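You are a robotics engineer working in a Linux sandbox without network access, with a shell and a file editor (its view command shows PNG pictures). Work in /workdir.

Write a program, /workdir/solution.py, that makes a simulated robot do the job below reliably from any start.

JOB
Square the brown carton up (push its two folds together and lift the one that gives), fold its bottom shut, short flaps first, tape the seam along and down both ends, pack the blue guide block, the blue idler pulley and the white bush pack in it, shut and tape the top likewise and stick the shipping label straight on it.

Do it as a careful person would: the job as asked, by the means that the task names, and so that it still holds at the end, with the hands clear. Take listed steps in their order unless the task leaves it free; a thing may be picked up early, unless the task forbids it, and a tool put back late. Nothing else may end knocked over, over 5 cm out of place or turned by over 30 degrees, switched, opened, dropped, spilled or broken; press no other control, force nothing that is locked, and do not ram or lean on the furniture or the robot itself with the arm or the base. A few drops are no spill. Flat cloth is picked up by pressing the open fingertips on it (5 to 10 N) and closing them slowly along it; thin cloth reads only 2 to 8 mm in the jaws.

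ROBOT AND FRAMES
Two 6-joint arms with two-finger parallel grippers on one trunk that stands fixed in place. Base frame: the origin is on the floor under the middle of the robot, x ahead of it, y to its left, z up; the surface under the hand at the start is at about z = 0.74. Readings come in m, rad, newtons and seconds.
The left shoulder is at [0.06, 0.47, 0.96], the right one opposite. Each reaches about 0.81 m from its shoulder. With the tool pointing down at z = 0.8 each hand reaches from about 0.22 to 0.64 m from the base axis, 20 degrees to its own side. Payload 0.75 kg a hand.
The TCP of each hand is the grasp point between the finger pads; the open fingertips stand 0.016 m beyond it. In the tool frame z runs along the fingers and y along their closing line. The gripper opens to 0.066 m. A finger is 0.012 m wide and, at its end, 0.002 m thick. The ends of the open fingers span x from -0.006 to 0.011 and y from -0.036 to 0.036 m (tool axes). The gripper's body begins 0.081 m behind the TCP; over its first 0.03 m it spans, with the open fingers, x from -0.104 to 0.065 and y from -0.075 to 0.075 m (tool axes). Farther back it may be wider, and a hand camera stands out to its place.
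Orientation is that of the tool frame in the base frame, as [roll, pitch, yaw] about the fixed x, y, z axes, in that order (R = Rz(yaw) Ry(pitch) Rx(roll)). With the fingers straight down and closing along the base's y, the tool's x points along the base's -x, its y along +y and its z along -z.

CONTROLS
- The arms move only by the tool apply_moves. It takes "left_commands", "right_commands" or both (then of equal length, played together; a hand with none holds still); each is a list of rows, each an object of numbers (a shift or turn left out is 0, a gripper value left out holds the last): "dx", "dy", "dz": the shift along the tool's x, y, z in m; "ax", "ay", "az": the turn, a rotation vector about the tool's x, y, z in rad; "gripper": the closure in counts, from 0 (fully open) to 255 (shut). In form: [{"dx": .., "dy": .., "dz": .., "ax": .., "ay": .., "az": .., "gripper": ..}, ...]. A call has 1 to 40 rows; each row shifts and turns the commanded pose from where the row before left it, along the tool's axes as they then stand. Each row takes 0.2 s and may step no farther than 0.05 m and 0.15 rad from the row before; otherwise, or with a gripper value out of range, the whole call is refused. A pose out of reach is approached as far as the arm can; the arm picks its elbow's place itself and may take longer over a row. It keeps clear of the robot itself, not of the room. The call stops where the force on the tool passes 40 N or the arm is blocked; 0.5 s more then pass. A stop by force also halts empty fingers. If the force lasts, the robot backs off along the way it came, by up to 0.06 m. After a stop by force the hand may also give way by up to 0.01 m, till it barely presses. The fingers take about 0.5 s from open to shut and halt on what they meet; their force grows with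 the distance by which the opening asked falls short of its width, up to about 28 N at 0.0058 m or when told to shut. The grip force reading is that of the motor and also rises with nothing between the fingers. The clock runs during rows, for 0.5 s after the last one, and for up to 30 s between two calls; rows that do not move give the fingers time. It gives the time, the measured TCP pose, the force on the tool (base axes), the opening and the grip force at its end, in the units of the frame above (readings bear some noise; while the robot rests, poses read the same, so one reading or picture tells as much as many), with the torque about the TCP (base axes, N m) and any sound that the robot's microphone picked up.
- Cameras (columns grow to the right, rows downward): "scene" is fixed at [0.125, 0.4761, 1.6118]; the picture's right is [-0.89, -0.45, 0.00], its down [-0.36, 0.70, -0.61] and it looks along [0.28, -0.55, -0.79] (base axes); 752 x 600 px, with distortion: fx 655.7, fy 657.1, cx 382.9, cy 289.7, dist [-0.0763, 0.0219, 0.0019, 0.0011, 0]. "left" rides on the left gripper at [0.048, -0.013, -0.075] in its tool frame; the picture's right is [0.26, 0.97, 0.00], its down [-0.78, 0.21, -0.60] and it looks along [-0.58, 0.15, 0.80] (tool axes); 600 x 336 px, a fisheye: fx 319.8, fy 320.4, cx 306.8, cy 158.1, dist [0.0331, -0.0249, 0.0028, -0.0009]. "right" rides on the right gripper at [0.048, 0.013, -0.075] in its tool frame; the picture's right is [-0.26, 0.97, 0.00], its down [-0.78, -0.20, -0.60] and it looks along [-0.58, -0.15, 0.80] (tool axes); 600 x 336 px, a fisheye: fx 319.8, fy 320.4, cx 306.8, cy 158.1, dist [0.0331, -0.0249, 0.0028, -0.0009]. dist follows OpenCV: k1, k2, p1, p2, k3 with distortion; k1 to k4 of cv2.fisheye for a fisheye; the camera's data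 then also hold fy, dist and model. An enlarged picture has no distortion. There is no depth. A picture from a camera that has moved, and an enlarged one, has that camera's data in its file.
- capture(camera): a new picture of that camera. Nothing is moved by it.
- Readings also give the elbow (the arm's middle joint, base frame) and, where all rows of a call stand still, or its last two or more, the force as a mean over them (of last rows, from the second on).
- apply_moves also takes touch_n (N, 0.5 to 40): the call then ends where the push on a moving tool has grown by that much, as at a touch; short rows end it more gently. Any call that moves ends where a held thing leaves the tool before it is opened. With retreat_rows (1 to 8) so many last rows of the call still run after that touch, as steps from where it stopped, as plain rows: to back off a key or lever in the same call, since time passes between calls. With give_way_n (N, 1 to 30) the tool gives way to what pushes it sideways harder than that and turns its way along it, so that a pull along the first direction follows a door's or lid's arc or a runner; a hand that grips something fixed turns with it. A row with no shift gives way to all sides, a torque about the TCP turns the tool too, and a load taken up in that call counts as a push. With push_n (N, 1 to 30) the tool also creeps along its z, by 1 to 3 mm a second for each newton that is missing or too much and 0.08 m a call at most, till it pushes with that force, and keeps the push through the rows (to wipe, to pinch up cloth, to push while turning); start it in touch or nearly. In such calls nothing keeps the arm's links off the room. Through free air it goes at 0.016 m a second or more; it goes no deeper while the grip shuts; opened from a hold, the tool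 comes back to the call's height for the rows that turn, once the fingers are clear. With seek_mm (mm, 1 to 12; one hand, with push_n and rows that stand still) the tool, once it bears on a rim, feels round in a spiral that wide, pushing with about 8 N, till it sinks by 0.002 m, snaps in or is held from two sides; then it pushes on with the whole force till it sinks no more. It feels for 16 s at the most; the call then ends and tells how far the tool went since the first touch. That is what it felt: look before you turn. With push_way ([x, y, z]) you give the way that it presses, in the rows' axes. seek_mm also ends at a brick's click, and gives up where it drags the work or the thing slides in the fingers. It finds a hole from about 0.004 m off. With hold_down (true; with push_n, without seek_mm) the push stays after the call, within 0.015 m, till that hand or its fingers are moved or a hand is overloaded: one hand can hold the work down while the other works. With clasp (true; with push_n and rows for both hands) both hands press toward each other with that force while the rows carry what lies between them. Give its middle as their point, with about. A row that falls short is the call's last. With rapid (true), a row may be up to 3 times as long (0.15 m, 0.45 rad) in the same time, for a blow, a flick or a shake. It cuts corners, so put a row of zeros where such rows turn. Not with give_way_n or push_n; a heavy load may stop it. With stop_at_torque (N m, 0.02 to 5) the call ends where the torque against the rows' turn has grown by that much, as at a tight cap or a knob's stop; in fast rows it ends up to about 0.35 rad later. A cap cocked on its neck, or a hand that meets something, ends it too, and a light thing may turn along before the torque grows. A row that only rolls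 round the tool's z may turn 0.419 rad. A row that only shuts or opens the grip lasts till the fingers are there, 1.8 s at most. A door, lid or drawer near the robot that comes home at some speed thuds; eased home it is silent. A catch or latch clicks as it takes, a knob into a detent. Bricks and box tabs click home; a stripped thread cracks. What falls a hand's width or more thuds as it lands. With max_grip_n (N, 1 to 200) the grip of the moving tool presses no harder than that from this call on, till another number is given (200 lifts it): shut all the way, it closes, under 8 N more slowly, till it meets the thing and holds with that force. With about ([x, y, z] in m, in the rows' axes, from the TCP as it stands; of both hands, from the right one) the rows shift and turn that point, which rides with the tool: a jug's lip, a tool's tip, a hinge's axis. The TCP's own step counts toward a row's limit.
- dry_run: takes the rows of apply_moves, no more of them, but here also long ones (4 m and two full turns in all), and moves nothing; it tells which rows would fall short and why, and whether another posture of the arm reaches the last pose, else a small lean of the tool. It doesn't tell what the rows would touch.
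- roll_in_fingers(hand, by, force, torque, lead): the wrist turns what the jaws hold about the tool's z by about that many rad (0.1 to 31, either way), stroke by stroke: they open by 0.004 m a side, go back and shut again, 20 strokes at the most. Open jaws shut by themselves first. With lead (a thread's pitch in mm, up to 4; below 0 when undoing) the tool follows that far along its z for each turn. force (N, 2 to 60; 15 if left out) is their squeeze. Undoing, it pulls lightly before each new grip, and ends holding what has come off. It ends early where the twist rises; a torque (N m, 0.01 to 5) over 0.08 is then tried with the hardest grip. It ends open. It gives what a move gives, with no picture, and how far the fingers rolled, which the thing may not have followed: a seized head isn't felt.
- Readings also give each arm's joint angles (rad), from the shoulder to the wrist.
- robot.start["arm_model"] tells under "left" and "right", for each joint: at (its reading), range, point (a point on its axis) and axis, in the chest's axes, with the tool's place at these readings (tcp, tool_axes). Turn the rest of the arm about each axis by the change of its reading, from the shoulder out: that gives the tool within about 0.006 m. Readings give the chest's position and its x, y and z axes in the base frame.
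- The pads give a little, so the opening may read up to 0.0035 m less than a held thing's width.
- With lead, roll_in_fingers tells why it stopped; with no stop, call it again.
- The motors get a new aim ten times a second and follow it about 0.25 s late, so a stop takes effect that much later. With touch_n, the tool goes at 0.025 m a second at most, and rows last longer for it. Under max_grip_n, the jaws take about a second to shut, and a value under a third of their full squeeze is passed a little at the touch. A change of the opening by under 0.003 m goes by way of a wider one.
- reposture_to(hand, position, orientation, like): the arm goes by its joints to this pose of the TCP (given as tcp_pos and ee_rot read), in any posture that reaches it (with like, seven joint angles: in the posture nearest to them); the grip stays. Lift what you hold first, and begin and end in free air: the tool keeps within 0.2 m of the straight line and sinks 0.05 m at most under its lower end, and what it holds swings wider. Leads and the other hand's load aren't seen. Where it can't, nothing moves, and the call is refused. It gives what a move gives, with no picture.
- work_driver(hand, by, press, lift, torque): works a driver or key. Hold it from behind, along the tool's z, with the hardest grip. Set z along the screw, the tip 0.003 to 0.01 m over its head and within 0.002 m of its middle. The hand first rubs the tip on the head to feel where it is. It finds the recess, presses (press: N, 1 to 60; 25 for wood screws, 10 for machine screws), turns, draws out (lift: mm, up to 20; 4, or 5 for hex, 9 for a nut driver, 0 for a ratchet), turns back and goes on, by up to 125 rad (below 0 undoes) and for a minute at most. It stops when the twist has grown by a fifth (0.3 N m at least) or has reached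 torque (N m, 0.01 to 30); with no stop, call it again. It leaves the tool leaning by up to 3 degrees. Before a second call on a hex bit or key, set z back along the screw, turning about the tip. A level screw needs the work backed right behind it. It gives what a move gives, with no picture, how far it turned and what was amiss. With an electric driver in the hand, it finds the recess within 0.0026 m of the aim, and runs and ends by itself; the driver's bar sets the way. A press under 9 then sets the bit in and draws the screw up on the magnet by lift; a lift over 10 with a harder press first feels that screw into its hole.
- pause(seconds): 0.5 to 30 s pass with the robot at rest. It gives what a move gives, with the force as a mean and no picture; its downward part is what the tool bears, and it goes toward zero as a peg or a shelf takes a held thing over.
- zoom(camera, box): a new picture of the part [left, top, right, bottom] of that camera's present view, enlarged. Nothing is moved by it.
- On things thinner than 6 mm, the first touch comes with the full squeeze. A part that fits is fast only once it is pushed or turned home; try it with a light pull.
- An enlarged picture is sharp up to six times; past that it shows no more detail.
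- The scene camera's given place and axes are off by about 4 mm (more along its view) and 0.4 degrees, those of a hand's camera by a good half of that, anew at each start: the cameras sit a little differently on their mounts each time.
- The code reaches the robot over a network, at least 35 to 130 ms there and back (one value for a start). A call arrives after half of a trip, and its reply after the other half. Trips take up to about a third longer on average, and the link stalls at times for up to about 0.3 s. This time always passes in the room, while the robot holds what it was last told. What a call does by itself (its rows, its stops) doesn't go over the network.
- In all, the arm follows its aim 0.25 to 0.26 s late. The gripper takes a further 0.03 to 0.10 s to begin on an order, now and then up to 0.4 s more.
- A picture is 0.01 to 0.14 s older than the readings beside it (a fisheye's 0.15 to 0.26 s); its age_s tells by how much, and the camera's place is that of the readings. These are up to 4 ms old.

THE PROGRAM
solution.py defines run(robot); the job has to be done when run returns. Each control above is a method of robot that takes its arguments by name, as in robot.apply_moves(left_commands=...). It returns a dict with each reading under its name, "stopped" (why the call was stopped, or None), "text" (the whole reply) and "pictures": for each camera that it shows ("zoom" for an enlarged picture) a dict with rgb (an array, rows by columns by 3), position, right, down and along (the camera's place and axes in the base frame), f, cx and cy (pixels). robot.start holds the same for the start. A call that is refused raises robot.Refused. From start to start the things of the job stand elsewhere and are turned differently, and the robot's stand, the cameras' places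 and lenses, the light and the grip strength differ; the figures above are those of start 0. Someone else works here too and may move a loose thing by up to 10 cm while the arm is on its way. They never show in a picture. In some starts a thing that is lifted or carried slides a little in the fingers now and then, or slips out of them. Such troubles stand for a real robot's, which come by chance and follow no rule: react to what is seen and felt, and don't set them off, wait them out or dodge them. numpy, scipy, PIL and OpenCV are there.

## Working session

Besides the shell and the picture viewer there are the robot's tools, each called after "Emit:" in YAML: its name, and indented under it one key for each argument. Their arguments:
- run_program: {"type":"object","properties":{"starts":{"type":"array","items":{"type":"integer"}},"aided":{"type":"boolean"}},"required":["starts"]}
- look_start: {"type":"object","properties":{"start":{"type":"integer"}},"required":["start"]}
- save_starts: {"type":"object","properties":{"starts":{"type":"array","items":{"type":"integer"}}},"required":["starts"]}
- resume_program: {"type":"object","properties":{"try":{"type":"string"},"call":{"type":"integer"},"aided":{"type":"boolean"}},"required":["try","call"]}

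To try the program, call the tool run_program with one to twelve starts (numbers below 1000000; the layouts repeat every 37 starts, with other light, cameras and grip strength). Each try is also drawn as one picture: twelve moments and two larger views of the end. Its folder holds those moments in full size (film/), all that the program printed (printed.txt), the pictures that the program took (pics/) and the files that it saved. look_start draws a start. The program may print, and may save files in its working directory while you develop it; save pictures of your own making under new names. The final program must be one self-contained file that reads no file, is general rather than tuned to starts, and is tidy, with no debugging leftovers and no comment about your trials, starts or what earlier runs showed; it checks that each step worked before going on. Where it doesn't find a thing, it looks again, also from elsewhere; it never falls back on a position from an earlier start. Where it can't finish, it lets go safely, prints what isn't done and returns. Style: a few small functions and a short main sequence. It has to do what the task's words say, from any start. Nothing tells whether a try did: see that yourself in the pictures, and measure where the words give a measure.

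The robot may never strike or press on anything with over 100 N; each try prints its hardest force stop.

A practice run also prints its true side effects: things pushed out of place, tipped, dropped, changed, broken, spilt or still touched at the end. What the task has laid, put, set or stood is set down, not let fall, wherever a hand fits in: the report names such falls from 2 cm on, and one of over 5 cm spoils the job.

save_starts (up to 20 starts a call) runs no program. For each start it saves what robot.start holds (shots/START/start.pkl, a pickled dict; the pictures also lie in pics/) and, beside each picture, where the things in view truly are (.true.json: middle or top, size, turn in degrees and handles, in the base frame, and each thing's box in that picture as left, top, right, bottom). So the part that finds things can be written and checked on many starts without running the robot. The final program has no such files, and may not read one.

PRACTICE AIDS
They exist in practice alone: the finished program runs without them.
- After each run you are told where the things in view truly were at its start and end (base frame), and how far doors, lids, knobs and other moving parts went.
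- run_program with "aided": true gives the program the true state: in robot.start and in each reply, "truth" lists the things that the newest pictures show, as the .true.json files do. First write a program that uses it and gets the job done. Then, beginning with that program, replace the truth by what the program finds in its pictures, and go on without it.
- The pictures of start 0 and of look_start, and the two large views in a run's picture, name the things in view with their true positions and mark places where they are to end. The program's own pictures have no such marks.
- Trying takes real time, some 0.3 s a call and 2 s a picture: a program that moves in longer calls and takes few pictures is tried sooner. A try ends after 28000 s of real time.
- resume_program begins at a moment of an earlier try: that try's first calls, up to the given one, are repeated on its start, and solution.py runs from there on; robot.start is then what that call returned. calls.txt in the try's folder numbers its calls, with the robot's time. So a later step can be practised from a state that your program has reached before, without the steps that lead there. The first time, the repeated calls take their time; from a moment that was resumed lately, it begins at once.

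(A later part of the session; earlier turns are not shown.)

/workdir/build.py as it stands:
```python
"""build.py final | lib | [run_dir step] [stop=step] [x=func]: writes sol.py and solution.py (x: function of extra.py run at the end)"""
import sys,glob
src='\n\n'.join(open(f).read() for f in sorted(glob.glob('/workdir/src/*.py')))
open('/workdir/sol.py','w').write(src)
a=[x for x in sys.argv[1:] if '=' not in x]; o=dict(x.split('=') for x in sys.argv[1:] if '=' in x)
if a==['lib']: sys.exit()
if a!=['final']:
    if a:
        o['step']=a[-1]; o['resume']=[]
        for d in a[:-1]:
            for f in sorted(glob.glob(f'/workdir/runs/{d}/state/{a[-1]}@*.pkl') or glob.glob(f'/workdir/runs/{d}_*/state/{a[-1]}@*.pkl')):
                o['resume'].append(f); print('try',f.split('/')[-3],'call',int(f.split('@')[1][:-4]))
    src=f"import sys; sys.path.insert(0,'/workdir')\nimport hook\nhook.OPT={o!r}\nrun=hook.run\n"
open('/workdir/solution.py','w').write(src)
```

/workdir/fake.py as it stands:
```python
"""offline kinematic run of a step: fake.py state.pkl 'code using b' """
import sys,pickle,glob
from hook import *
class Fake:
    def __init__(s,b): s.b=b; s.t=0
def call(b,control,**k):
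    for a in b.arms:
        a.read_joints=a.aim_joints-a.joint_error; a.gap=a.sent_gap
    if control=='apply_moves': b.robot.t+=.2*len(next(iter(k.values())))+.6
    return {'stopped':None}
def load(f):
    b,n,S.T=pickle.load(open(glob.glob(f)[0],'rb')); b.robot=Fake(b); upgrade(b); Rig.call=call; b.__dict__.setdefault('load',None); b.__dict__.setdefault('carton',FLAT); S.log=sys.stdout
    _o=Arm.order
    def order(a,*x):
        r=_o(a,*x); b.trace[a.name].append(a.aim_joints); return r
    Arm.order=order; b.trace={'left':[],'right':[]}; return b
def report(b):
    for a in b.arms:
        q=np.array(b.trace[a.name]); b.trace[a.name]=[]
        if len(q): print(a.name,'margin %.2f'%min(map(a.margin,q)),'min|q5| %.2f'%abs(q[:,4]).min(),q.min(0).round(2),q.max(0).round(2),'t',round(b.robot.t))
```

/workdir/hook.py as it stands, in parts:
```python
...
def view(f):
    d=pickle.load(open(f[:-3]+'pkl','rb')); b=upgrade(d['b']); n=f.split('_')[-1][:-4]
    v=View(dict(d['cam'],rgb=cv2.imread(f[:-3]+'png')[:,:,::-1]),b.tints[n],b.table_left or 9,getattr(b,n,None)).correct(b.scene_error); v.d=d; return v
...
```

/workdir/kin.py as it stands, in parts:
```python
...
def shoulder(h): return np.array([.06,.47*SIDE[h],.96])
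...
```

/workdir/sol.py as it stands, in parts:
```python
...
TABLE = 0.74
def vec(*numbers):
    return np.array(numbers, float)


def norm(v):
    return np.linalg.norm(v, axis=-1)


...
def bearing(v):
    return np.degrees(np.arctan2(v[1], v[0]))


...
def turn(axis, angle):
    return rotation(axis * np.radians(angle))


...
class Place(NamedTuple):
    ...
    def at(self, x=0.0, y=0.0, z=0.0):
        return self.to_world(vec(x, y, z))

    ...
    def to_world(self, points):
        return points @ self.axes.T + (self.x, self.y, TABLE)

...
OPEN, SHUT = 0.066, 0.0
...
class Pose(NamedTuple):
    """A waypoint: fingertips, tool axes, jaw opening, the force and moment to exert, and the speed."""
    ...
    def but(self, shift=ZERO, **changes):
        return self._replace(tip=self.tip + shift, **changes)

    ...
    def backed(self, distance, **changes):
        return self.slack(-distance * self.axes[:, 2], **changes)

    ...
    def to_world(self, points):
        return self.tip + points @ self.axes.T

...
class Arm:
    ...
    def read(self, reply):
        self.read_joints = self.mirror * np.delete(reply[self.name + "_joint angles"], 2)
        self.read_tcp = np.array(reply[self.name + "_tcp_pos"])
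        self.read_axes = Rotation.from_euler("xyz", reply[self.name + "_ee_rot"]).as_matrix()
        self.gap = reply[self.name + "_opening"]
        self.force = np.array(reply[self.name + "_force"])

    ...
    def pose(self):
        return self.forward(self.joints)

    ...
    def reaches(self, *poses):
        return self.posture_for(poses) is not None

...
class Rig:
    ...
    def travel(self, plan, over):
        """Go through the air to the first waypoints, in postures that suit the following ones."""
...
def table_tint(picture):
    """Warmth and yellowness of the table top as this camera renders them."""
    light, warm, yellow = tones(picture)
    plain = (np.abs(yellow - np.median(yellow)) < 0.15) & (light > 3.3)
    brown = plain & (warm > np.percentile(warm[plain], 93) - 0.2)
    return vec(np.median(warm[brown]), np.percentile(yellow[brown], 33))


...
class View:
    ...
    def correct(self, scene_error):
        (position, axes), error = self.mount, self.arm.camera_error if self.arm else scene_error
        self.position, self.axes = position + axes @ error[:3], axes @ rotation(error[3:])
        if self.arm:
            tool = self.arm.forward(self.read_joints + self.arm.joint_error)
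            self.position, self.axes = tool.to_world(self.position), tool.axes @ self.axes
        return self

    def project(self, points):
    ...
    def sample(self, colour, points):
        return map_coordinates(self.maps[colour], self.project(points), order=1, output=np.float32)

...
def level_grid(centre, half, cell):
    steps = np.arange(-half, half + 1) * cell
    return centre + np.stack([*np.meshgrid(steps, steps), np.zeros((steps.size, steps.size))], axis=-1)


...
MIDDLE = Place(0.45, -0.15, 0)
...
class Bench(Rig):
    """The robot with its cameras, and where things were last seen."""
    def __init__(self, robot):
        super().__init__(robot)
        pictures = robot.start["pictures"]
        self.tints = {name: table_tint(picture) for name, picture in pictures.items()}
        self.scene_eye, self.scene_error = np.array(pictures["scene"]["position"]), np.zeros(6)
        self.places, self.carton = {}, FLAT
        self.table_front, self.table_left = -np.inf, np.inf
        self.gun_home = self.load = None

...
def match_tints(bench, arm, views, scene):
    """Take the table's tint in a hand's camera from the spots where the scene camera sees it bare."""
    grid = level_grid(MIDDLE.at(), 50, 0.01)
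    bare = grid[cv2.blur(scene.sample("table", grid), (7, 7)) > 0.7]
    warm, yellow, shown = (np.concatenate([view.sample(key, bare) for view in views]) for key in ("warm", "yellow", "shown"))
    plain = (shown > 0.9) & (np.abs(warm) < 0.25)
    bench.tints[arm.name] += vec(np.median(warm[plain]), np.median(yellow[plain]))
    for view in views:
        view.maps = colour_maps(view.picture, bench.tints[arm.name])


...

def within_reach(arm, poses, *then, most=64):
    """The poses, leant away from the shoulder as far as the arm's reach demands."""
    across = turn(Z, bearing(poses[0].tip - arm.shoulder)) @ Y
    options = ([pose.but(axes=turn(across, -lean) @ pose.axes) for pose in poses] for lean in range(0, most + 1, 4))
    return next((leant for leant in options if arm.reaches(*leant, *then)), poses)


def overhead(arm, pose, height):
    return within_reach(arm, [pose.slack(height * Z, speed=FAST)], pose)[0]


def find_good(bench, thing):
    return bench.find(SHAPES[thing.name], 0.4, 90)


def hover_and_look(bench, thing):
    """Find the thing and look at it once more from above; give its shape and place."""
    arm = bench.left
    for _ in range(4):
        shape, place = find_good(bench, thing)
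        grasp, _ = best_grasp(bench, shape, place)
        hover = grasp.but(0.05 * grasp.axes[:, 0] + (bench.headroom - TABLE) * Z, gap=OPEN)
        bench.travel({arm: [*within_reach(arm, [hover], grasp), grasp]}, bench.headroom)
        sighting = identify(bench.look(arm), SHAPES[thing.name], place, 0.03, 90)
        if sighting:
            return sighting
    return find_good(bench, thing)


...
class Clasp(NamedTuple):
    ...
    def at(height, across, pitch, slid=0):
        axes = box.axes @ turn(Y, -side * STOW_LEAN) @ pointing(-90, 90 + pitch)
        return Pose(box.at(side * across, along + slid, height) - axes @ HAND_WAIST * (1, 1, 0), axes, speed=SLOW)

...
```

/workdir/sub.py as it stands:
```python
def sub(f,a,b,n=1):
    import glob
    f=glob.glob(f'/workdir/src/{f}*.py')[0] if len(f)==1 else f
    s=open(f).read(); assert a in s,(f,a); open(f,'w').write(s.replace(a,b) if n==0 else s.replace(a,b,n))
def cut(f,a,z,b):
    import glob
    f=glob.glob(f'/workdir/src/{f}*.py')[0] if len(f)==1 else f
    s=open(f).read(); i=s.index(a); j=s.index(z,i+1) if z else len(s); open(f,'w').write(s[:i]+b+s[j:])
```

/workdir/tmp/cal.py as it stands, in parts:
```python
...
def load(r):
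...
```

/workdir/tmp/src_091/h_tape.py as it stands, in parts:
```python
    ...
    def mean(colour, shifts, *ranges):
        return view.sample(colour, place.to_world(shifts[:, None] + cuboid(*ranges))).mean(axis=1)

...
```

View /workdir/tmp/a.png

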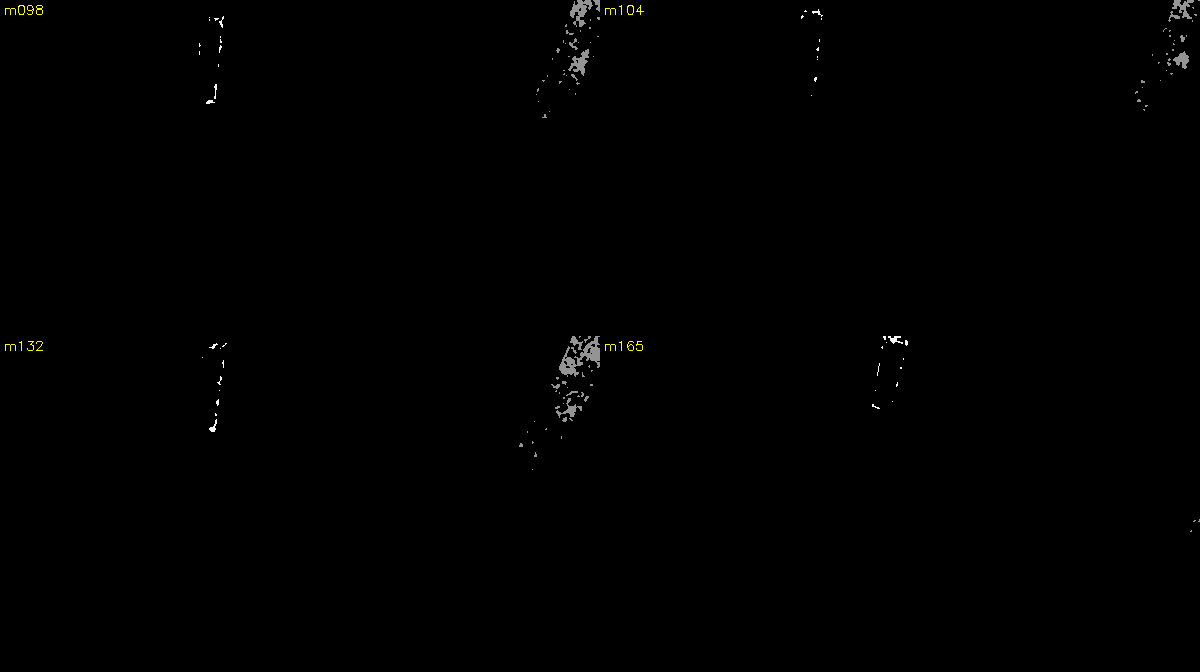

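```bash
cd /workdir; cat > tmp/t2.py <<'E'
import sys,glob; sys.path.insert(0,'.')
from hook import *
from multiprocessing import Pool
def one(r):
  try:
    fs=sorted(glob.glob(r+'/my/*.pkl'))[:20]
    ds=[(f,pickle.load(open(f,'rb'))) for f in fs]
    late=ds[-1][1]['b'].tints
    scene=view([f for f,d in ds if 'scene' in f][1])
    grid = level_grid(MIDDLE.at(), 50, 0.01)
    bare = grid[cv2.blur(scene.sample("table", grid), (7, 7)) > 0.7]
    o=r[5:]+' scene %s'%late['scene']
    for n in ('left','right'):
        vs=[view(f) for f,d in ds if n in f][:6]
        t0=vs[0].d['b'].tints[n]
        warm, yellow = (np.concatenate([v.sample(key, bare) for v in vs]) for key in ("warm", "yellow"))
        plain = (warm != 0) & (np.abs(warm - np.percentile(warm[warm != 0], 80)) < 0.25)
        new=t0+vec(np.median(warm[plain]), np.median(yellow[plain]))
        o+=f' | {n} first {t0[0]:.2f} old {late[n]} d {new-late[n]} share {plain.sum()/(warm!=0).sum():.2f}'
    return o
  except Exception as e: return r+str(e)
rs=sorted(glob.glob('runs/1[012]?_start*'))
seen={}
for r in rs:
    if len(glob.glob(r+'/my/0[0-4]*.pkl'))>14: seen[r.split('start')[1]]=r
seen['x']='runs/110_start39'
with Pool(4) as p:
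    for o in p.map(one,list(seen.values())): print(o)
E
python3 tmp/t2.py; ls runs/125_start39/pics | head -5
```

```text
102_start17 scene [ 0.511 -0.008] | left first 0.55 old [ 0.581 -0.052] d [ 0.001 -0.   ] share 0.63 | right first 0.51 old [ 0.49  -0.013] d [-0.001 -0.   ] share 0.56
102_start18 scene [ 0.599 -0.002] | left first 0.71 old [0.732 0.007] d [0.001 0.   ] share 0.68 | right first 0.68 old [0.665 0.003] d [ 0.001 -0.   ] share 0.61
102_start19 scene [ 0.557 -0.034] | left first 0.48 old [ 0.508 -0.031] d [0.002 0.   ] share 0.61 | right first 0.49 old [ 0.494 -0.025] d [ 0.002 -0.   ] share 0.61
107_start20 scene [0.61  0.014] | left first 0.50 old [0.53  0.032] d [ 0. -0.] share 0.61 | right first 0.66 old [0.639 0.   ] d [ 0.001 -0.   ] share 0.62
102_start21 scene [ 0.647 -0.016] | left first 0.63 old [ 0.647 -0.021] d [ 0. -0.] share 0.67 | right first 0.69 old [ 0.68  -0.028] d [-0.001 -0.   ] share 0.46
107_start23 scene [ 0.595 -0.03 ] | left first 0.57 old [0.613 0.041] d [0.001 0.   ] share 0.62 | right first 0.50 old [0.491 0.044] d [0.001 0.   ] share 0.60
102_start25 scene [ 0.568 -0.028] | left first 0.56 old [ 0.591 -0.057] d [ 0. -0.] share 0.68 | right first 0.56 old [ 0.551 -0.029] d [ 0. -0.] share 0.62
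102_start34 scene [0.609 0.053] | left first 0.56 old [0.577 0.012] d [0. 0.] share 0.71 | right first 0.55 old [ 0.535 -0.018] d [0. 0.] share 0.59
109_start22 scene [ 0.707 -0.008] | left first 0.70 old [0.729 0.047] d [0.001 0.   ] share 0.76 | right first 0.72 old [ 0.673 -0.005] d [-0.004 -0.001] share 0.55
107_start26 scene [0.652 0.021] | left first 0.55 old [0.581 0.058] d [0.001 0.   ] share 0.71 | right first 0.66 old [0.653 0.048] d [0.002 0.   ] share 0.57
107_start27 scene [ 0.678 -0.027] | left first 0.59 old [0.62  0.002] d [0.001 0.   ] share 0.75 | right first 0.61 old [ 0.563 -0.004] d [-0.005  0.   ] share 0.51
107_start28 scene [ 0.541 -0.023] | left first 0.47 old [0.5   0.009] d [0.003 0.   ] share 0.61 | right first 0.45 old [ 0.452 -0.054] d [0.001 0.   ] share 0.65
109_start31 scene [ 0.509 -0.029] | left first 0.64 old [ 0.676 -0.026] d [0.001 0.   ] share 0.63 | right first 0.58 old [ 0.575 -0.014] d [-0. -0.] share 0.58
107_start33 scene [ 0.593 -0.082] | left first 0.51 old [ 0.528 -0.038] d [0. 0.] share 0.73 | right first 0.53 old [ 0.49 -0.06] d [-0.003  0.   ] share 0.53
109_start35 scene [ 0.622 -0.036] | left first 0.54 old [ 0.562 -0.023] d [0.001 0.   ] share 0.64 | right first 0.55 old [ 0.525 -0.034] d [-0. -0.] share 0.62
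107_start36 scene [0.641 0.016] | left first 0.52 old [0.554 0.016] d [0.001 0.   ] share 0.62 | right first 0.61 old [ 0.615 -0.012] d [ 0.003 -0.   ] share 0.60
107_start52 scene [ 0.69  -0.046] | left first 0.65 old [ 0.669 -0.031] d [0.001 0.   ] share 0.67 | right first 0.66 old [ 0.674 -0.027] d [0.001 0.   ] share 0.57
107_start67 scene [0.533 0.043] | left first 0.65 old [0.677 0.047] d [0.002 0.   ] share 0.63 | right first 0.55 old [0.554 0.016] d [0.004 0.001] share 0.63
109_start38 scene [ 0.614 -0.031] | left first 0.55 old [ 0.571 -0.019] d [-0. -0.] share 0.79 | right first 0.57 old [ 0.555 -0.015] d [-0. -0.] share 0.56
125_start39 scene [ 0.508 -0.028] | left first 0.15 old [ 0.069 -0.003] d [0.501 0.02 ] share 0.65 | right first 0.55 old [ 0.547 -0.04 ] d [ 0.003 -0.   ] share 0.57
109_start40 scene [0.584 0.022] | left first 0.53 old [0.542 0.013] d [0. 0.] share 0.71 | right first 0.62 old [ 0.587 -0.03 ] d [-0.001  0.   ] share 0.60
109_start41 scene [0.57  0.013] | left first 0.56 old [0.583 0.019] d [0.001 0.001] share 0.58 | right first 0.60 old [0.597 0.02 ] d [0.002 0.   ] share 0.59
109_start42 scene [0.686 0.011] | left first 0.44 old [0.457 0.051] d [0.001 0.   ] share 0.58 | right first 0.71 old [ 0.706 -0.009] d [ 0. -0.] share 0.63
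109_start43 scene [ 0.568 -0.025] | left first 0.47 old [0.5   0.016] d [0.001 0.   ] share 0.74 | right first 0.48 old [ 0.465 -0.012] d [0. 0.] share 0.54
109_start44 scene [0.402 0.049] | left first 0.71 old [0.728 0.024] d [0.001 0.   ] share 0.70 | right first 0.70 old [ 0.679 -0.001] d [-0. -0.] share 0.62
109_start45 scene [0.579 0.007] | left first 0.48 old [0.503 0.036] d [0.001 0.   ] share 0.71 | right first 0.59 old [ 0.572 -0.027] d [-0.  0.] share 0.58
109_start46 scene [ 0.596 -0.041] | left first 0.51 old [0.535 0.006] d [0. 0.] share 0.63 | right first 0.56 old [ 0.544 -0.02 ] d [ 0.002 -0.   ] share 0.51
110_start47 scene [ 0.57  -0.024] | left first 0.58 old [ 0.596 -0.02 ] d [0.002 0.   ] share 0.59 | right first 0.56 old [ 0.563 -0.021] d [0.002 0.   ] share 0.60
110_start48 scene [ 0.643 -0.003] | left first 0.63 old [ 0.659 -0.035] d [0.001 0.   ] share 0.70 | right first 0.69 old [ 0.684 -0.05 ] d [ 0.001 -0.   ] share 0.50
110_start49 scene [ 0.527 -0.005] | left first 0.47 old [0.499 0.004] d [0.001 0.   ] share 0.67 | right first 0.54 old [ 0.526 -0.016] d [-0. -0.] share 0.55
110_start50 scene [0.667 0.033] | left first 0.61 old [0.639 0.027] d [ 0.    -0.001] share 0.66 | right first 0.70 old [0.692 0.024] d [-0. -0.] share 0.66
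110_start51 scene [0.544 0.025] | left first 0.39 old [0.416 0.05 ] d [0. 0.] share 0.63 | right first 0.48 old [0.47 0.02] d [0.002 0.   ] share 0.59
110_start54 scene [0.503 0.042] | left first 0.65 old [0.684 0.004] d [0.001 0.   ] share 0.69 | right first 0.59 old [0.562 0.027] d [-0. -0.] share 0.59
110_start56 scene [ 0.631 -0.025] | left first 0.61 old [0.644 0.   ] d [0.001 0.   ] share 0.65 | right first 0.62 old [ 0.615 -0.019] d [-0.001 -0.   ] share 0.61
110_start61 scene [ 0.621 -0.039] | left first 0.55 old [ 0.573 -0.037] d [ 0.001 -0.   ] share 0.66 | right first 0.61 old [ 0.604 -0.051] d [0.001 0.   ] share 0.63
110_start66 scene [0.596 0.01 ] | left first 0.60 old [ 0.632 -0.006] d [0. 0.] share 0.67 | right first 0.56 old [ 0.541 -0.007] d [-0.001 -0.   ] share 0.59
110_start69 scene [ 0.523 -0.062] | left first 0.46 old [ 0.478 -0.049] d [0. 0.] share 0.74 | right first 0.50 old [ 0.486 -0.032] d [-0. -0.] share 0.57
110_start71 scene [ 0.563 -0.006] | left first 0.62 old [ 0.64  -0.006] d [ 0. -0.] share 0.71 | right first 0.65 old [ 0.654 -0.013] d [ 0. -0.] share 0.57
113_start112 scene [ 0.528 -0.019] | left first 0.58 old [ 0.61  -0.017] d [0.002 0.   ] share 0.61 | right first 0.52 old [ 0.511 -0.003] d [0.001 0.   ] share 0.61
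113_start113 scene [ 0.654 -0.005] | left first 0.55 old [0.58  0.008] d [0.001 0.   ] share 0.64 | right first 0.55 old [0.552 0.037] d [0.001 0.   ] share 0.60
113_start114 scene [ 0.72  -0.024] | left first 0.72 old [ 0.726 -0.014] d [0. 0.] share 0.70 | right first 0.66 old [ 0.629 -0.047] d [-0.001 -0.   ] share 0.61
113_start115 scene [0.637 0.025] | left first 0.65 old [0.666 0.055] d [0.004 0.001] share 0.55 | right first 0.65 old [0.651 0.019] d [ 0.001 -0.   ] share 0.61
113_start116 scene [ 0.612 -0.034] | left first 0.63 old [ 0.641 -0.01 ] d [ 0.001 -0.   ] share 0.57 | right first 0.63 old [ 0.631 -0.02 ] d [0. 0.] share 0.68
113_start117 scene [0.607 0.011] | left first 0.54 old [0.573 0.041] d [0.    0.001] share 0.76 | right first 0.60 old [ 0.592 -0.004] d [-0.  0.] share 0.55
113_start118 scene [ 0.45  -0.131] | left first 0.59 old [0.621 0.023] d [0.001 0.   ] share 0.75 | right first 0.55 old [ 0.529 -0.018] d [-0.001 -0.   ] share 0.58
113_start119 scene [0.583 0.005] | left first 0.60 old [ 0.621 -0.007] d [0.002 0.   ] share 0.70 | right first 0.54 old [ 0.523 -0.019] d [-0.001 -0.   ] share 0.55
113_start120 scene [ 0.545 -0.014] | left first 0.50 old [0.525 0.002] d [0.001 0.   ] share 0.68 | right first 0.54 old [0.521 0.025] d [-0. -0.] share 0.52
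113_start126 scene [ 0.612 -0.016] | left first 0.55 old [0.568 0.004] d [0.001 0.   ] share 0.72 | right first 0.52 old [ 0.529 -0.007] d [ 0.001 -0.   ] share 0.56
113_start127 scene [0.585 0.011] | left first 0.49 old [0.528 0.036] d [ 0.001 -0.   ] share 0.61 | right first 0.52 old [0.521 0.025] d [-0. -0.] share 0.61
113_start129 scene [ 0.632 -0.014] | left first 0.73 old [0.749 0.04 ] d [0.001 0.   ] share 0.69 | right first 0.67 old [0.661 0.02 ] d [ 0.003 -0.   ] share 0.59
114_start130 scene [0.67  0.041] | left first 0.63 old [0.659 0.053] d [0.002 0.   ] share 0.65 | right first 0.66 old [0.666 0.016] d [0. 0.] share 0.61
114_start131 scene [ 0.611 -0.02 ] | left first 0.50 old [ 0.523 -0.011] d [0. 0.] share 0.57 | right first 0.58 old [ 0.564 -0.01 ] d [0.002 0.   ] share 0.58
125_start132 scene [ 0.649 -0.019] | left first 0.65 old [ 0.675 -0.011] d [0.001 0.   ] share 0.67 | right first 0.63 old [ 0.613 -0.048] d [-0.004 -0.   ] share 0.46
114_start133 scene [ 0.511 -0.01 ] | left first 0.54 old [0.565 0.012] d [-0.  0.] share 0.68 | right first 0.55 old [ 0.515 -0.021] d [-0.002 -0.   ] share 0.60
125_start134 scene [0.666 0.028] | left first 0.66 old [0.688 0.042] d [0.001 0.   ] share 0.64 | right first 0.70 old [0.696 0.001] d [0.002 0.001] share 0.62
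125_start135 scene [ 0.562 -0.01 ] | left first 0.56 old [ 0.585 -0.011] d [0.001 0.   ] share 0.66 | right first 0.55 old [ 0.545 -0.01 ] d [0.001 0.   ] share 0.64
114_start136 scene [ 0.615 -0.025] | left first 0.53 old [0.563 0.027] d [ 0.001 -0.   ] share 0.61 | right first 0.58 old [0.573 0.005] d [ 0.001 -0.   ] share 0.64
114_start137 scene [ 0.593 -0.013] | left first 0.59 old [0.622 0.019] d [0.001 0.   ] share 0.68 | right first 0.64 old [ 0.635 -0.011] d [0.002 0.001] share 0.52
114_start138 scene [ 0.76  -0.081] | left first 0.64 old [ 0.67  -0.013] d [0. 0.] share 0.69 | right first 0.70 old [ 0.666 -0.041] d [-0.003 -0.001] share 0.47
114_start139 scene [0.632 0.018] | left first 0.59 old [0.622 0.032] d [0.003 0.   ] share 0.66 | right first 0.55 old [0.554 0.005] d [0.001 0.   ] share 0.65
114_start140 scene [ 0.658 -0.019] | left first 0.58 old [0.612 0.019] d [0.001 0.   ] share 0.67 | right first 0.58 old [ 0.559 -0.012] d [-0. -0.] share 0.58
114_start141 scene [ 0.622 -0.005] | left first 0.56 old [ 0.58  -0.001] d [0. 0.] share 0.61 | right first 0.59 old [ 0.573 -0.051] d [0.002 0.001] share 0.62
125_start142 scene [ 0.622 -0.003] | left first 0.66 old [ 0.7   -0.034] d [0.001 0.   ] share 0.63 | right first 0.69 old [ 0.682 -0.039] d [0.003 0.   ] share 0.58
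125_start143 scene [0.697 0.039] | left first 0.62 old [0.644 0.014] d [0.001 0.   ] share 0.73 | right first 0.60 old [0.588 0.009] d [-0.001 -0.   ] share 0.56
125_start144 scene [0.57  0.015] | left first 0.69 old [ 0.726 -0.005] d [0.001 0.   ] share 0.73 | right first 0.64 old [ 0.605 -0.017] d [-0.003 -0.   ] share 0.55
125_start145 scene [ 0.626 -0.02 ] | left first 0.61 old [ 0.639 -0.02 ] d [0.001 0.   ] share 0.76 | right first 0.56 old [ 0.57  -0.011] d [0. 0.] share 0.52
110_start39 scene [ 0.508 -0.028] | left first 0.15 old [ 0.07  -0.002] d [0.501 0.019] share 0.65 | right first 0.55 old [ 0.549 -0.041] d [ 0.002 -0.   ] share 0.57
000_left.json
000_left.png
000_right.json
000_right.png
000_scene.json
```

```bash
cd /workdir; cat tmp/mc_pick.py; cat sub.py; cat src/i_pack.py; cat src/z_main.py
```

```text
import sys; sys.path.insert(0,'/workdir')
from fake import *
import sol,json,multiprocessing,collections
def one(seed):
    n=seed%37; b=load('runs/081_start0/state/2@*'); S.log=sys.stdout if 'V' in os.environ else open(os.devnull,'w'); T={}; rng=np.random.default_rng(seed); out=[]
    for f in glob.glob(f'shots/{n}/pics/*.true.json'):
        d=json.load(open(f)); T.update({t['name']:t for t in (d if isinstance(d,list) else d['things'])})
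    b.places.update(tplaces(T)); b.table_front=.28; b.table_left=.45
    Bench.look=lambda s,arm=None:type("V",(),{"blank":lambda *a:0})()
    sol.locate=lambda v,t,p,r,s:(p,1 if not t.roll else 0); sol.holds=lambda b:b.load is not None
    th=GOODS[rng.integers(3)]
    if not in_the_way(b,th): b.carton=standing_box(UPRIGHT,0,0,0); b.places['carton']=packing_place(b)
    p=b.places[th.name]
    for _ in range(200):
        q=Place(*(p.at()+rng.uniform(.04,.1)*turn(Z,rng.uniform(0,360))@X)[:2],p.yaw+rng.uniform(-20,20))
        if all(gap_between(q.to_world(th.corners),s)>.005 for s in obstacles(b,th)) and q.x>.26: break
    else: return seed,None,[]
    b.places[th.name]=q
    _m=Rig.move
    def mv(s,plan):
        for a in s.arms: s.trace[a.name]=[a.aim_joints]
        r=_m(s,plan)
        for a in plan:
            Q=np.array(s.trace[a.name])
            if abs(Q[:,4]).min()<.1: out.append('straight '+who())
            if min(map(a.margin,Q))<0: out.append('limit '+who())
            if any(a.forward(x).meets_stand() for x in Q): out.append('stand '+who())
            c=min(clearance(a.forward(x).to_world(hand_points(.05)),obstacles(b,th)) for x in Q)
            if c<-.003: out.append(f'hit {c*1000:.0f} '+who())
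        return r
    Rig.move=mv
    try: pick(b,th); set_aside(b)
    except Failed as e: out.append('FAIL '+'<'.join(f.name for f in traceback.extract_tb(e.__traceback__)[1:-2])+' '+str(e))
    return seed,f'{th.name} {mm(q[:2])} y{q.yaw:.0f} {"flat" if b.carton is FLAT else "box"}',out
if __name__=='__main__':
    with multiprocessing.Pool(4,maxtasksperchild=1) as P:
        R=P.map(one,list(map(int,sys.argv[1:])) or range(240),1)
    for s,q,o in R:
        if o: print(s,q,*o)
    print(sum(q is not None for s,q,o in R))
def sub(f,a,b,n=1):
    import glob
    f=glob.glob(f'/workdir/src/{f}*.py')[0] if len(f)==1 else f
    s=open(f).read(); assert a in s,(f,a); open(f,'w').write(s.replace(a,b) if n==0 else s.replace(a,b,n))
def cut(f,a,z,b):
    import glob
    f=glob.glob(f'/workdir/src/{f}*.py')[0] if len(f)==1 else f
    s=open(f).read(); i=s.index(a); j=s.index(z,i+1) if z else len(s); open(f,'w').write(s[:i]+b+s[j:])
# ------------------------------------------------------------------ packing

STOW_LEAN, HAND_WAIST = 20, vec(-0.02, 0, -0.107)
BERTHS = {BLOCK.name: (1, -0.01, 0, -0.018), PULLEY.name: (-1, -0.018, -15, 0), PACK.name: (-1, 0.014, 5, -0.026)}


def turn_over(bench):
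    """Roll the carton onto its taped side, which the tape on its end then shows."""
    for _ in range(3):
        carry(bench, Clasp(find_box(bench, BOTTOM_UP, FLAPS_DOWN), 0.12, 40, 20), Clasp(packing_place(bench), 0.069, -140, -40))
        place = find_box(bench, UPRIGHT, FLAPS_UP)
        view = view_of_end(bench, bench.left, place, 0.08)
        if shows_tape(view, place, [HALF_LENGTH + CARD], 0.015 + TAPE_LEG / 2):
            return
        if not shows_tape(view, place, [HALF_LENGTH + CARD], BOTTOM_UP - TAPE_LEG):
            break
    raise Failed("the carton cannot be turned over")


def stowing(thing, box):
    """The way to the thing's berth, out of the flaps' swing. The hand is so wide that it enters one side at a time."""
    def at(height, across, pitch, slid=0):
        axes = box.axes @ turn(Y, -side * STOW_LEAN) @ pointing(-90, 90 + pitch)
        return Pose(box.at(side * across, along + slid, height) - axes @ HAND_WAIST * (1, 1, 0), axes, speed=SLOW)

    (side, along, last_pitch, slide), (length, width, _) = BERTHS[thing.name], thing.size
    floor = 2 * CARD + GRIP_HEIGHT + (width * sin(STOW_LEAN) + length * abs(sin(last_pitch)) / 2) / 2
    return [at(0.24, 0, -16, 0.025), at(0.22, 0, -16, 0.02), at(0.17, 0, -12, 0.01), at(0.145, 0.007, -10), at(0.118, 0.007, -8),
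            at(0.095, -0.006, -6), at(0.06, -0.004, last_pitch), at(floor + 0.011, -0.001, last_pitch),
            at(floor + 0.011, -0.001, last_pitch, slide), at(floor, 0, last_pitch, slide)]


def stow(bench, box):
    """Set the load of the left hand down in the carton; say whether it got there."""
    arm, thing = bench.left, bench.load[0]
    way = stowing(thing, box)
    bench.travel({arm: way}, way[0].tip[2])
    if not holds(bench):
        return False
    bench.move({arm: way[:2]})
    bench.settle(arm)
    bench.move({arm: way[2:]})
    arrived = holds(bench) and arm.pose.tip[2] < way[-1].tip[2] + 0.011
    if arrived:
        bench.move({arm: [way[-1].but(gap=thing.size[1] + 0.011)] * 3})
        bench.load = None
    bench.move({arm: [pose for pose in way[-4::-1] if pose.tip[2] > arm.pose.tip[2]] or way[:1]})
    return arrived


def lies_inside(bench, thing, box):
    """Whether the thing shows in the carton, apart from those that were packed before it."""
    view, solids = bench.look_closely(bench.left, box.at(), 0.36), []
    for good in GOODS:
        sighting = identify(view, [shape._replace(proof=0.45) for shape in SHAPES[good.name]], box, 0.1, 90)
        inside = sighting and (np.abs(box.to_local(sighting[1].at())[:2]) < (HALF_WIDTH, HALF_LENGTH)).all()
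        if good is thing:
            return inside and clearance(sighting[1].at(z=0.01)[None], solids) > 0.005
        if inside:
            solids.append(sighting[1].to_world(sighting[0].corners))


def fetch(bench, thing):
    """Pick the thing up, after moving the carton off if need be; say whether it can go straight in."""
    if not pick(bench, thing, unless=is_hemmed_in):
        placed(bench, STATION, UPRIGHT, FLAPS_UP)
        pick(bench, thing)
        return False
    shape, grip = bench.load
    return not shape.roll and not grip.tip[0] and grip.axes[2, 2] < -0.99


def pack(bench, thing):
    for _ in range(7):
        box = measured(bench, placed(bench, packing_place(bench), UPRIGHT, FLAPS_UP))
        stowed = fetch(bench, thing) and stow(bench, box)
        if holds(bench):
            set_aside(bench)
        elif stowed or lies_inside(bench, thing, box):
            bench.places[thing.name] = box
            return
    raise Failed(f"the {thing.name} does not go into the carton")
# ------------------------------------------------------------------ the job

def return_gun(bench):
    carton = bench.places[FLAT.name].to_world(bench.carton.corners)
    home = bench.gun_home.clear_of(carton, GUN.corners, 0.02, (0, -0.025))
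    places = (home.towards(GUN_PARK, share) for share in np.linspace(0, 1, 11))
    put_gun(bench, next((place for place in places if gun_grasp(bench.right, place)), GUN_PARK))


def let_go(bench):
    """Put down whatever the hands hold and take them clear of the table."""
    for needed, action in ((holds(bench), lambda: set_aside(bench)), (has_gun(bench.right), lambda: lay_gun(bench, GUN_PARK)),
                           (True, lambda: bench.fold_up(*bench.arms))):
        for arm in bench.arms:
            arm.aim_here()
        if needed:
            with contextlib.suppress(Failed, bench.robot.Refused):
                action()


STEPS = [("find the carton", calibrate),
         ("find the other things", survey),
         ("make room", make_room),
         ("square the carton up", square_up),
         ("stand it on end", stand_on_end),
         ("fold the short bottom flaps", close_short, BOTTOM_UP),
         ("fold the long bottom flaps", close_long, BOTTOM_UP),
         ("tape the bottom", tape_seam, BOTTOM_UP),
         ("turn the carton over", turn_over),
         *((f"pack the {thing.name}", pack, thing) for thing in GOODS),
         ("fold the short top flaps", close_short, UPRIGHT),
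         ("fold the long top flaps", close_long, UPRIGHT),
         ("tape the top", tape_seam, UPRIGHT),
         ("stick the label on", stick_label),
         ("put the tape gun back", return_gun)]


def accomplish(bench, name, step, *arguments):
    """Take a step, and once more with free hands if it fails; say whether it worked."""
    for _ in range(2):
        try:
            step(bench, *arguments)
            return True
        except (Failed, bench.robot.Refused) as trouble:
            print(f"Could not {name}: {trouble}.")
            let_go(bench)
    return False


def run(robot):
    bench = Bench(robot)
    for done, step in enumerate(STEPS):
        if not accomplish(bench, *step):
            print(f"Not done: {', '.join(name for name, *_ in STEPS[done:])}.")
            return
    let_go(bench)
```

```bash
cd /workdir; cat > tmp/e.py <<'E'
from sub import *
sub('c','''        pictures = robot.start["pictures"]
        self.tints = {name: table_tint(picture) for name, picture in pictures.items()}
        self.scene_eye, self.scene_error = np.array(pictures["scene"]["position"]), np.zeros(6)
''','''        scene = robot.start["pictures"]["scene"]
        self.tints = {camera: table_tint(scene) for camera in ("scene", "left", "right")}
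        self.scene_eye, self.scene_error = np.array(scene["position"]), np.zeros(6)
''')
sub('c','''    warm, yellow, shown = (np.concatenate([view.sample(key, bare) for view in views]) for key in ("warm", "yellow", "shown"))
    plain = (shown > 0.9) & (np.abs(warm) < 0.25)
''','''    warm, yellow = (np.concatenate([view.sample(tone, bare) for view in views]) for tone in ("warm", "yellow"))
    in_view = warm != 0
    plain = in_view & (np.abs(warm - np.percentile(warm[in_view], 80)) < 0.25)
''')
E
python3 - < tmp/e.py
python3 - <<'E'
s=open('/workdir/tmp/mc_pick.py').read()
s=s.replace('''    Bench.look=lambda s,arm=None:type("V",(),{"blank":lambda *a:0})()''','''    V0=view('runs/125_start39/my/098_left.png')
    def lk(s,arm=None):
        if arm:
            V0.arm=arm; V0.read_joints=arm.aim_joints-arm.joint_error; V0.correct(0)
            r,c=V0.project(s.places[th.name].to_world(th.corners))
            if r.min()<8 or r.max()>328 or c.min()<8 or c.max()>592: out.append(f'OUT {r.min():.0f} {r.max():.0f}')
            else:
                m=np.zeros((336,600),np.uint8); cv2.fillConvexPoly(m,cv2.convexHull(np.array([c,r]).T.astype(np.int32)),1)
                h=(V0.picture['rgb'].max(axis=2)<75)[m>0].mean()
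                if h>.2: out.append(f'HID {h:.2f}')
        return type("V",(),{"blank":lambda *a:0})()
    Bench.look=lk''')
open('/workdir/tmp/mc_pick.py','w').write(s)
E
python3 build.py; time python3 tmp/mc_pick.py
```

```text
0 bush pack 518,309 y80 box HID 0.85
1 idler pulley 264,197 y-19 flat HID 0.42
2 bush pack 544,135 y93 flat OUT -25 91
3 bush pack 336,-13 y-157 flat HID 0.43
5 bush pack 287,347 y109 box HID 0.85
6 idler pulley 302,246 y-2 box HID 0.85
7 bush pack 469,120 y93 flat HID 0.31
8 bush pack 361,312 y78 box HID 0.85
9 idler pulley 376,213 y19 box HID 0.85
10 bush pack 365,143 y113 flat HID 0.43
11 guide block 425,33 y113 flat OUT -27 114
12 idler pulley 343,312 y-189 box HID 0.86
13 bush pack 410,170 y174 flat HID 0.43
14 guide block 270,102 y13 flat HID 0.45
15 bush pack 501,216 y-76 flat OUT -25 91
16 idler pulley 369,288 y-0 box HID 0.85
17 bush pack 412,216 y-38 box HID 0.77
18 bush pack 397,339 y89 box HID 0.85
19 idler pulley 375,395 y8 box HID 0.86
20 bush pack 353,309 y-16 box HID 0.85
22 bush pack 342,102 y-5 flat HID 0.43
23 guide block 367,195 y77 flat HID 0.45
24 idler pulley 290,227 y129 box HID 0.86
25 idler pulley 317,225 y122 flat HID 0.42
26 bush pack 486,247 y-139 box HID 0.85
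27 guide block 416,122 y-45 flat HID 0.45
28 idler pulley 299,241 y178 box HID 0.85
29 bush pack 440,180 y-58 flat HID 0.27
30 guide block 403,345 y174 box OUT -7 104
31 idler pulley 400,23 y87 flat HID 0.42
32 bush pack 493,100 y51 flat HID 0.43
33 bush pack 413,258 y129 flat HID 0.43
34 guide block 281,-74 y-67 flat HID 0.45
35 guide block 523,97 y180 flat OUT -69 91
36 idler pulley 328,109 y-65 flat HID 0.42
37 guide block 372,146 y163 flat HID 0.45
38 guide block 313,56 y21 flat HID 0.45
39 bush pack 505,20 y75 flat OUT -44 78
41 idler pulley 358,359 y41 box HID 0.86
42 guide block 402,181 y162 flat HID 0.45
43 idler pulley 385,207 y17 box HID 0.86
44 bush pack 433,94 y122 flat HID 0.60
45 bush pack 339,263 y73 box HID 0.85
46 idler pulley 416,292 y13 box HID 0.85
47 guide block 434,155 y-94 flat HID 0.45
48 guide block 306,47 y138 flat HID 0.45
49 guide block 280,151 y-16 flat HID 0.45
50 bush pack 282,158 y188 flat HID 0.27
51 idler pulley 284,336 y-180 box HID 0.85
52 bush pack 458,198 y-67 flat HID 0.43
53 bush pack 461,301 y-160 box HID 0.85
55 bush pack 431,348 y95 box HID 0.85
56 idler pulley 430,296 y35 box HID 0.85
57 guide block 471,168 y228 flat HID 0.45
58 idler pulley 358,207 y22 flat HID 0.42
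59 bush pack 364,135 y-16 flat HID 0.43
60 guide block 331,207 y89 flat HID 0.45
61 idler pulley 358,271 y136 box HID 0.86
62 idler pulley 382,149 y128 flat HID 0.42
63 idler pulley 334,359 y-43 box HID 0.86
64 idler pulley 607,238 y-174 box OUT -74 -10
65 guide block 412,199 y-26 flat HID 0.45
66 bush pack 583,224 y-44 flat HID 0.43
67 bush pack 383,145 y160 flat HID 0.43
68 idler pulley 420,66 y83 flat HID 0.42
69 guide block 336,106 y-85 flat HID 0.45
70 idler pulley 285,221 y177 flat HID 0.42
71 bush pack 474,147 y-163 box OUT -4 73
72 bush pack 464,224 y35 flat HID 0.27
73 bush pack 457,250 y184 box HID 0.85
74 guide block 355,117 y124 flat HID 0.45
75 idler pulley 291,128 y-25 flat HID 0.42
76 idler pulley 506,170 y9 box HID 0.86
77 guide block 452,156 y-58 flat HID 0.45
78 bush pack 376,256 y9 box HID 0.85
79 guide block 396,167 y133 flat HID 0.45
80 bush pack 499,193 y-122 flat HID 0.60
81 guide block 381,51 y195 flat HID 0.45
82 bush pack 421,311 y85 box HID 0.85
83 bush pack 325,122 y-32 flat HID 0.43
84 idler pulley 439,285 y-165 box HID 0.85
85 bush pack 346,298 y126 box HID 0.85
86 bush pack 382,245 y78 box HID 0.85
87 idler pulley 461,378 y164 box HID 0.86
88 idler pulley 343,333 y-182 box HID 0.86
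89 bush pack 522,134 y-69 flat OUT 6 114
90 idler pulley 372,309 y14 box HID 0.85
91 bush pack 498,148 y-41 box HID 0.28
92 idler pulley 270,74 y124 flat HID 0.42
93 bush pack 441,353 y-15 box HID 0.85
94 guide block 431,175 y234 flat HID 0.45
95 idler pulley 368,208 y29 flat HID 0.42
96 bush pack 269,9 y-27 flat HID 0.43
97 guide block 312,87 y73 flat HID 0.45
98 idler pulley 374,312 y108 box HID 0.85
99 bush pack 282,130 y-2 flat HID 0.27
100 bush pack 419,299 y-166 box HID 0.85
101 guide block 334,131 y-32 flat HID 0.45
102 idler pulley 294,241 y174 box HID 0.85
103 idler pulley 428,178 y13 flat HID 0.42
104 bush pack 447,229 y153 flat HID 0.43
105 guide block 499,240 y-90 flat HID 0.45
106 idler pulley 422,185 y-174 flat HID 0.42
107 guide block 375,54 y-22 flat HID 0.45
108 guide block 381,64 y-83 flat HID 0.45
109 idler pulley 371,201 y-46 flat HID 0.42
110 idler pulley 393,64 y-53 flat HID 0.42
111 idler pulley 355,313 y-87 box HID 0.86
112 guide block 333,31 y35 flat HID 0.45
113 guide block 444,163 y50 flat HID 0.45
114 guide block 405,103 y-43 flat HID 0.45
115 idler pulley 328,325 y33 box HID 0.86
116 guide block 300,147 y144 flat HID 0.45
117 guide block 391,28 y148 flat HID 0.45
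118 idler pulley 415,294 y124 box HID 0.85
119 idler pulley 278,160 y-86 flat HID 0.42
120 guide block 442,63 y10 flat HID 0.45
121 guide block 488,250 y-95 flat HID 0.45
122 bush pack 275,261 y113 box HID 0.85
123 guide block 278,69 y-34 flat HID 0.45
124 bush pack 297,211 y163 flat HID 0.43
125 idler pulley 295,233 y-158 box HID 0.86
127 idler pulley 298,301 y22 box HID 0.86
128 bush pack 396,262 y-37 box HID 0.85
129 idler pulley 339,6 y147 flat HID 0.42
130 bush pack 496,377 y-16 box HID 0.85
131 idler pulley 360,40 y-155 flat HID 0.42
132 bush pack 496,215 y99 flat OUT -25 91
133 idler pulley 292,-50 y-42 flat HID 0.42
134 bush pack 385,162 y120 flat HID 0.60
135 idler pulley 338,239 y135 box HID 0.86
136 bush pack 323,97 y-1 flat HID 0.43
137 idler pulley 356,290 y-43 box HID 0.86
138 idler pulley 461,177 y-149 box OUT -74 -10
139 idler pulley 367,261 y146 box HID 0.86
140 idler pulley 385,55 y-12 flat HID 0.42
141 idler pulley 350,53 y171 flat HID 0.42
142 guide block 413,106 y-99 flat OUT 2 146
143 bush pack 605,-38 y26 flat FAIL pick the bush pack is out of reach
144 guide block 431,96 y-47 flat HID 0.45
145 idler pulley 382,127 y118 flat HID 0.42
146 bush pack 403,213 y44 flat HID 0.43
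147 guide block 411,123 y116 flat HID 0.45
148 guide block 381,164 y158 flat HID 0.45
149 guide block 388,85 y32 flat HID 0.45
150 idler pulley 568,166 y-7 box OUT 7 64
151 bush pack 303,-22 y-152 flat HID 0.43
152 bush pack 485,299 y16 box HID 0.85
153 bush pack 385,282 y93 box HID 0.85
154 guide block 381,7 y166 flat HID 0.45
155 guide block 278,148 y197 flat HID 0.45
156 bush pack 420,304 y49 box HID 0.85
157 guide block 370,77 y-8 flat OUT -31 125
158 idler pulley 372,289 y-167 box HID 0.85
159 bush pack 263,283 y117 box OUT -4 77
160 guide block 292,163 y-15 flat HID 0.27
161 bush pack 315,199 y171 flat HID 0.43
162 idler pulley 301,228 y-182 box HID 0.86
164 idler pulley 273,297 y-8 box HID 0.85
165 idler pulley 300,62 y-66 flat HID 0.42
166 bush pack 399,210 y95 box HID 0.85
167 bush pack 448,396 y-17 box HID 0.85
168 idler pulley 271,106 y-187 flat HID 0.42
170 bush pack 360,-0 y8 flat HID 0.27
171 bush pack 396,137 y153 flat HID 0.43
172 idler pulley 331,335 y130 box HID 0.86
173 bush pack 331,33 y22 flat HID 0.43
174 idler pulley 354,188 y-36 box OUT -74 -10
175 bush pack 496,285 y37 box HID 0.85
176 guide block 405,218 y-2 flat HID 0.45
177 bush pack 461,156 y-47 flat HID 0.60
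178 idler pulley 449,66 y170 flat HID 0.42
179 bush pack 265,232 y144 flat HID 0.43
181 bush pack 389,224 y123 flat HID 0.43
182 bush pack 411,227 y-176 box HID 0.85
183 bush pack 422,234 y52 flat HID 0.43
184 idler pulley 333,105 y-55 flat HID 0.42
185 guide block 382,183 y139 flat HID 0.45
186 guide block 451,8 y12 flat OUT -69 91
187 idler pulley 486,258 y-8 box HID 0.86
189 idler pulley 346,306 y16 box HID 0.85
190 guide block 402,185 y158 flat HID 0.45
191 guide block 456,92 y139 flat HID 0.45
193 idler pulley 274,162 y-106 flat HID 0.42
194 bush pack 347,245 y-25 flat HID 0.43
195 guide block 483,144 y-84 flat HID 0.45
196 guide block 428,58 y113 flat OUT -27 114
197 bush pack 466,179 y103 box OUT -88 5
198 idler pulley 496,348 y168 box HID 0.86
199 idler pulley 354,313 y-184 box HID 0.86
200 guide block 556,63 y-2 flat OUT -69 91
201 guide block 323,130 y7 flat HID 0.45
202 guide block 450,35 y231 flat HID 0.34
203 guide block 445,163 y-12 flat HID 0.45
204 bush pack 523,374 y-30 box HID 0.85
205 idler pulley 281,74 y-152 flat HID 0.42
206 idler pulley 272,80 y31 flat HID 0.42
207 guide block 335,-57 y14 flat OUT -69 91
208 bush pack 419,198 y124 flat HID 0.43
209 bush pack 342,221 y152 box HID 0.85
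210 guide block 374,120 y-15 flat HID 0.45
211 guide block 328,164 y162 flat HID 0.45
212 guide block 405,120 y-18 flat HID 0.45
213 guide block 458,194 y-33 flat HID 0.45
214 guide block 558,46 y53 flat OUT -1 142
215 bush pack 473,148 y182 flat HID 0.43
216 bush pack 287,241 y130 flat HID 0.43
217 bush pack 613,-28 y11 flat FAIL pick the bush pack is out of reach
218 idler pulley 345,74 y163 flat HID 0.42
219 guide block 391,21 y-78 flat HID 0.45
221 idler pulley 368,48 y-45 flat HID 0.42
222 idler pulley 274,177 y-84 box HID 0.86
223 idler pulley 287,112 y-40 flat HID 0.42
224 bush pack 509,56 y71 flat HID 0.31
225 bush pack 385,37 y-171 flat HID 0.43
226 bush pack 492,330 y12 box HID 0.85
227 idler pulley 448,412 y55 box HID 0.86
228 idler pulley 276,202 y-6 box HID 0.86
229 idler pulley 372,248 y143 box HID 0.86
230 idler pulley 270,257 y-89 flat HID 0.42
231 guide block 377,53 y9 flat HID 0.45
232 idler pulley 368,313 y-180 box HID 0.86
233 guide block 396,115 y130 flat HID 0.45
234 idler pulley 294,288 y-184 box HID 0.85
235 bush pack 408,203 y153 flat HID 0.43
236 idler pulley 338,250 y-160 box HID 0.86
237 bush pack 468,200 y-73 flat HID 0.27
238 idler pulley 401,224 y10 box HID 0.86
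239 bush pack 458,327 y-39 box HID 0.85
238
real	6m41.704s
user	13m5.689s
sys	0m10.247s
```

```bash
cd /workdir; cat > tmp/e.py <<'E'
from sub import *
cut('d','def within_reach','def overhead','''def leans(arm, pose, most):
    """Turns that lean the tool farther and farther away from the shoulder."""
    across = turn(Z, bearing(pose.tip - arm.shoulder)) @ Y
    return [turn(across, -lean) for lean in range(0, most + 1, 4)]


def within_reach(arm, poses, *then, most=64):
    """The poses, leant as far as the arm's reach demands."""
    options = ([pose.but(axes=lean @ pose.axes) for pose in poses] for lean in leans(arm, poses[0], most))
    return next((leant for leant in options if arm.reaches(*leant, *then)), poses)


''')
sub('d','def find_good','''def hovering(arm, grasp, height):
    """A pose much like the grasp, but higher, in which the hand's camera sees the spot of the grasp."""
    options = (Pose(grasp.tip + 0.05 * axes[:, 0], axes, OPEN).backed(-height / axes[2, 2])
               for axes in leans(arm, grasp, 40) @ grasp.axes)
    return next((pose for pose in options if arm.reaches(pose, grasp)), overhead(arm, grasp, height))


def find_good''')
sub('d','''        hover = grasp.but(0.05 * grasp.axes[:, 0] + (bench.headroom - TABLE) * Z, gap=OPEN)
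        bench.travel({arm: [*within_reach(arm, [hover], grasp), grasp]}, bench.headroom)
''','''        bench.travel({arm: [hovering(arm, grasp, bench.headroom - TABLE), grasp]}, bench.headroom)
''')
sub('tmp/mc_pick.py',"if h>.2: out.append(f'HID {h:.2f}')","if norm((arm.aim.tip-s.places[th.name].at())[:2])>.2: out.append('FAR '+mm(arm.aim.tip))")
E
python3 - < tmp/e.py; python3 build.py; time python3 tmp/mc_pick.py 2 11 15 30 35 39 64 71 89 132 138 142 150 157 159 174 186 196 197 200 207 214 0 1 3 5 66 204 227 130
```

```text
30 guide block 403,345 y174 box OUT -7 104
71 bush pack 474,147 y-163 box OUT 6 78
157 guide block 370,77 y-8 flat OUT -31 125
159 bush pack 263,283 y117 box OUT -4 77
197 bush pack 466,179 y103 box OUT 8 80
214 guide block 558,46 y53 flat OUT 7 139
30
real	0m51.918s
user	1m41.087s
sys	0m1.394s
```

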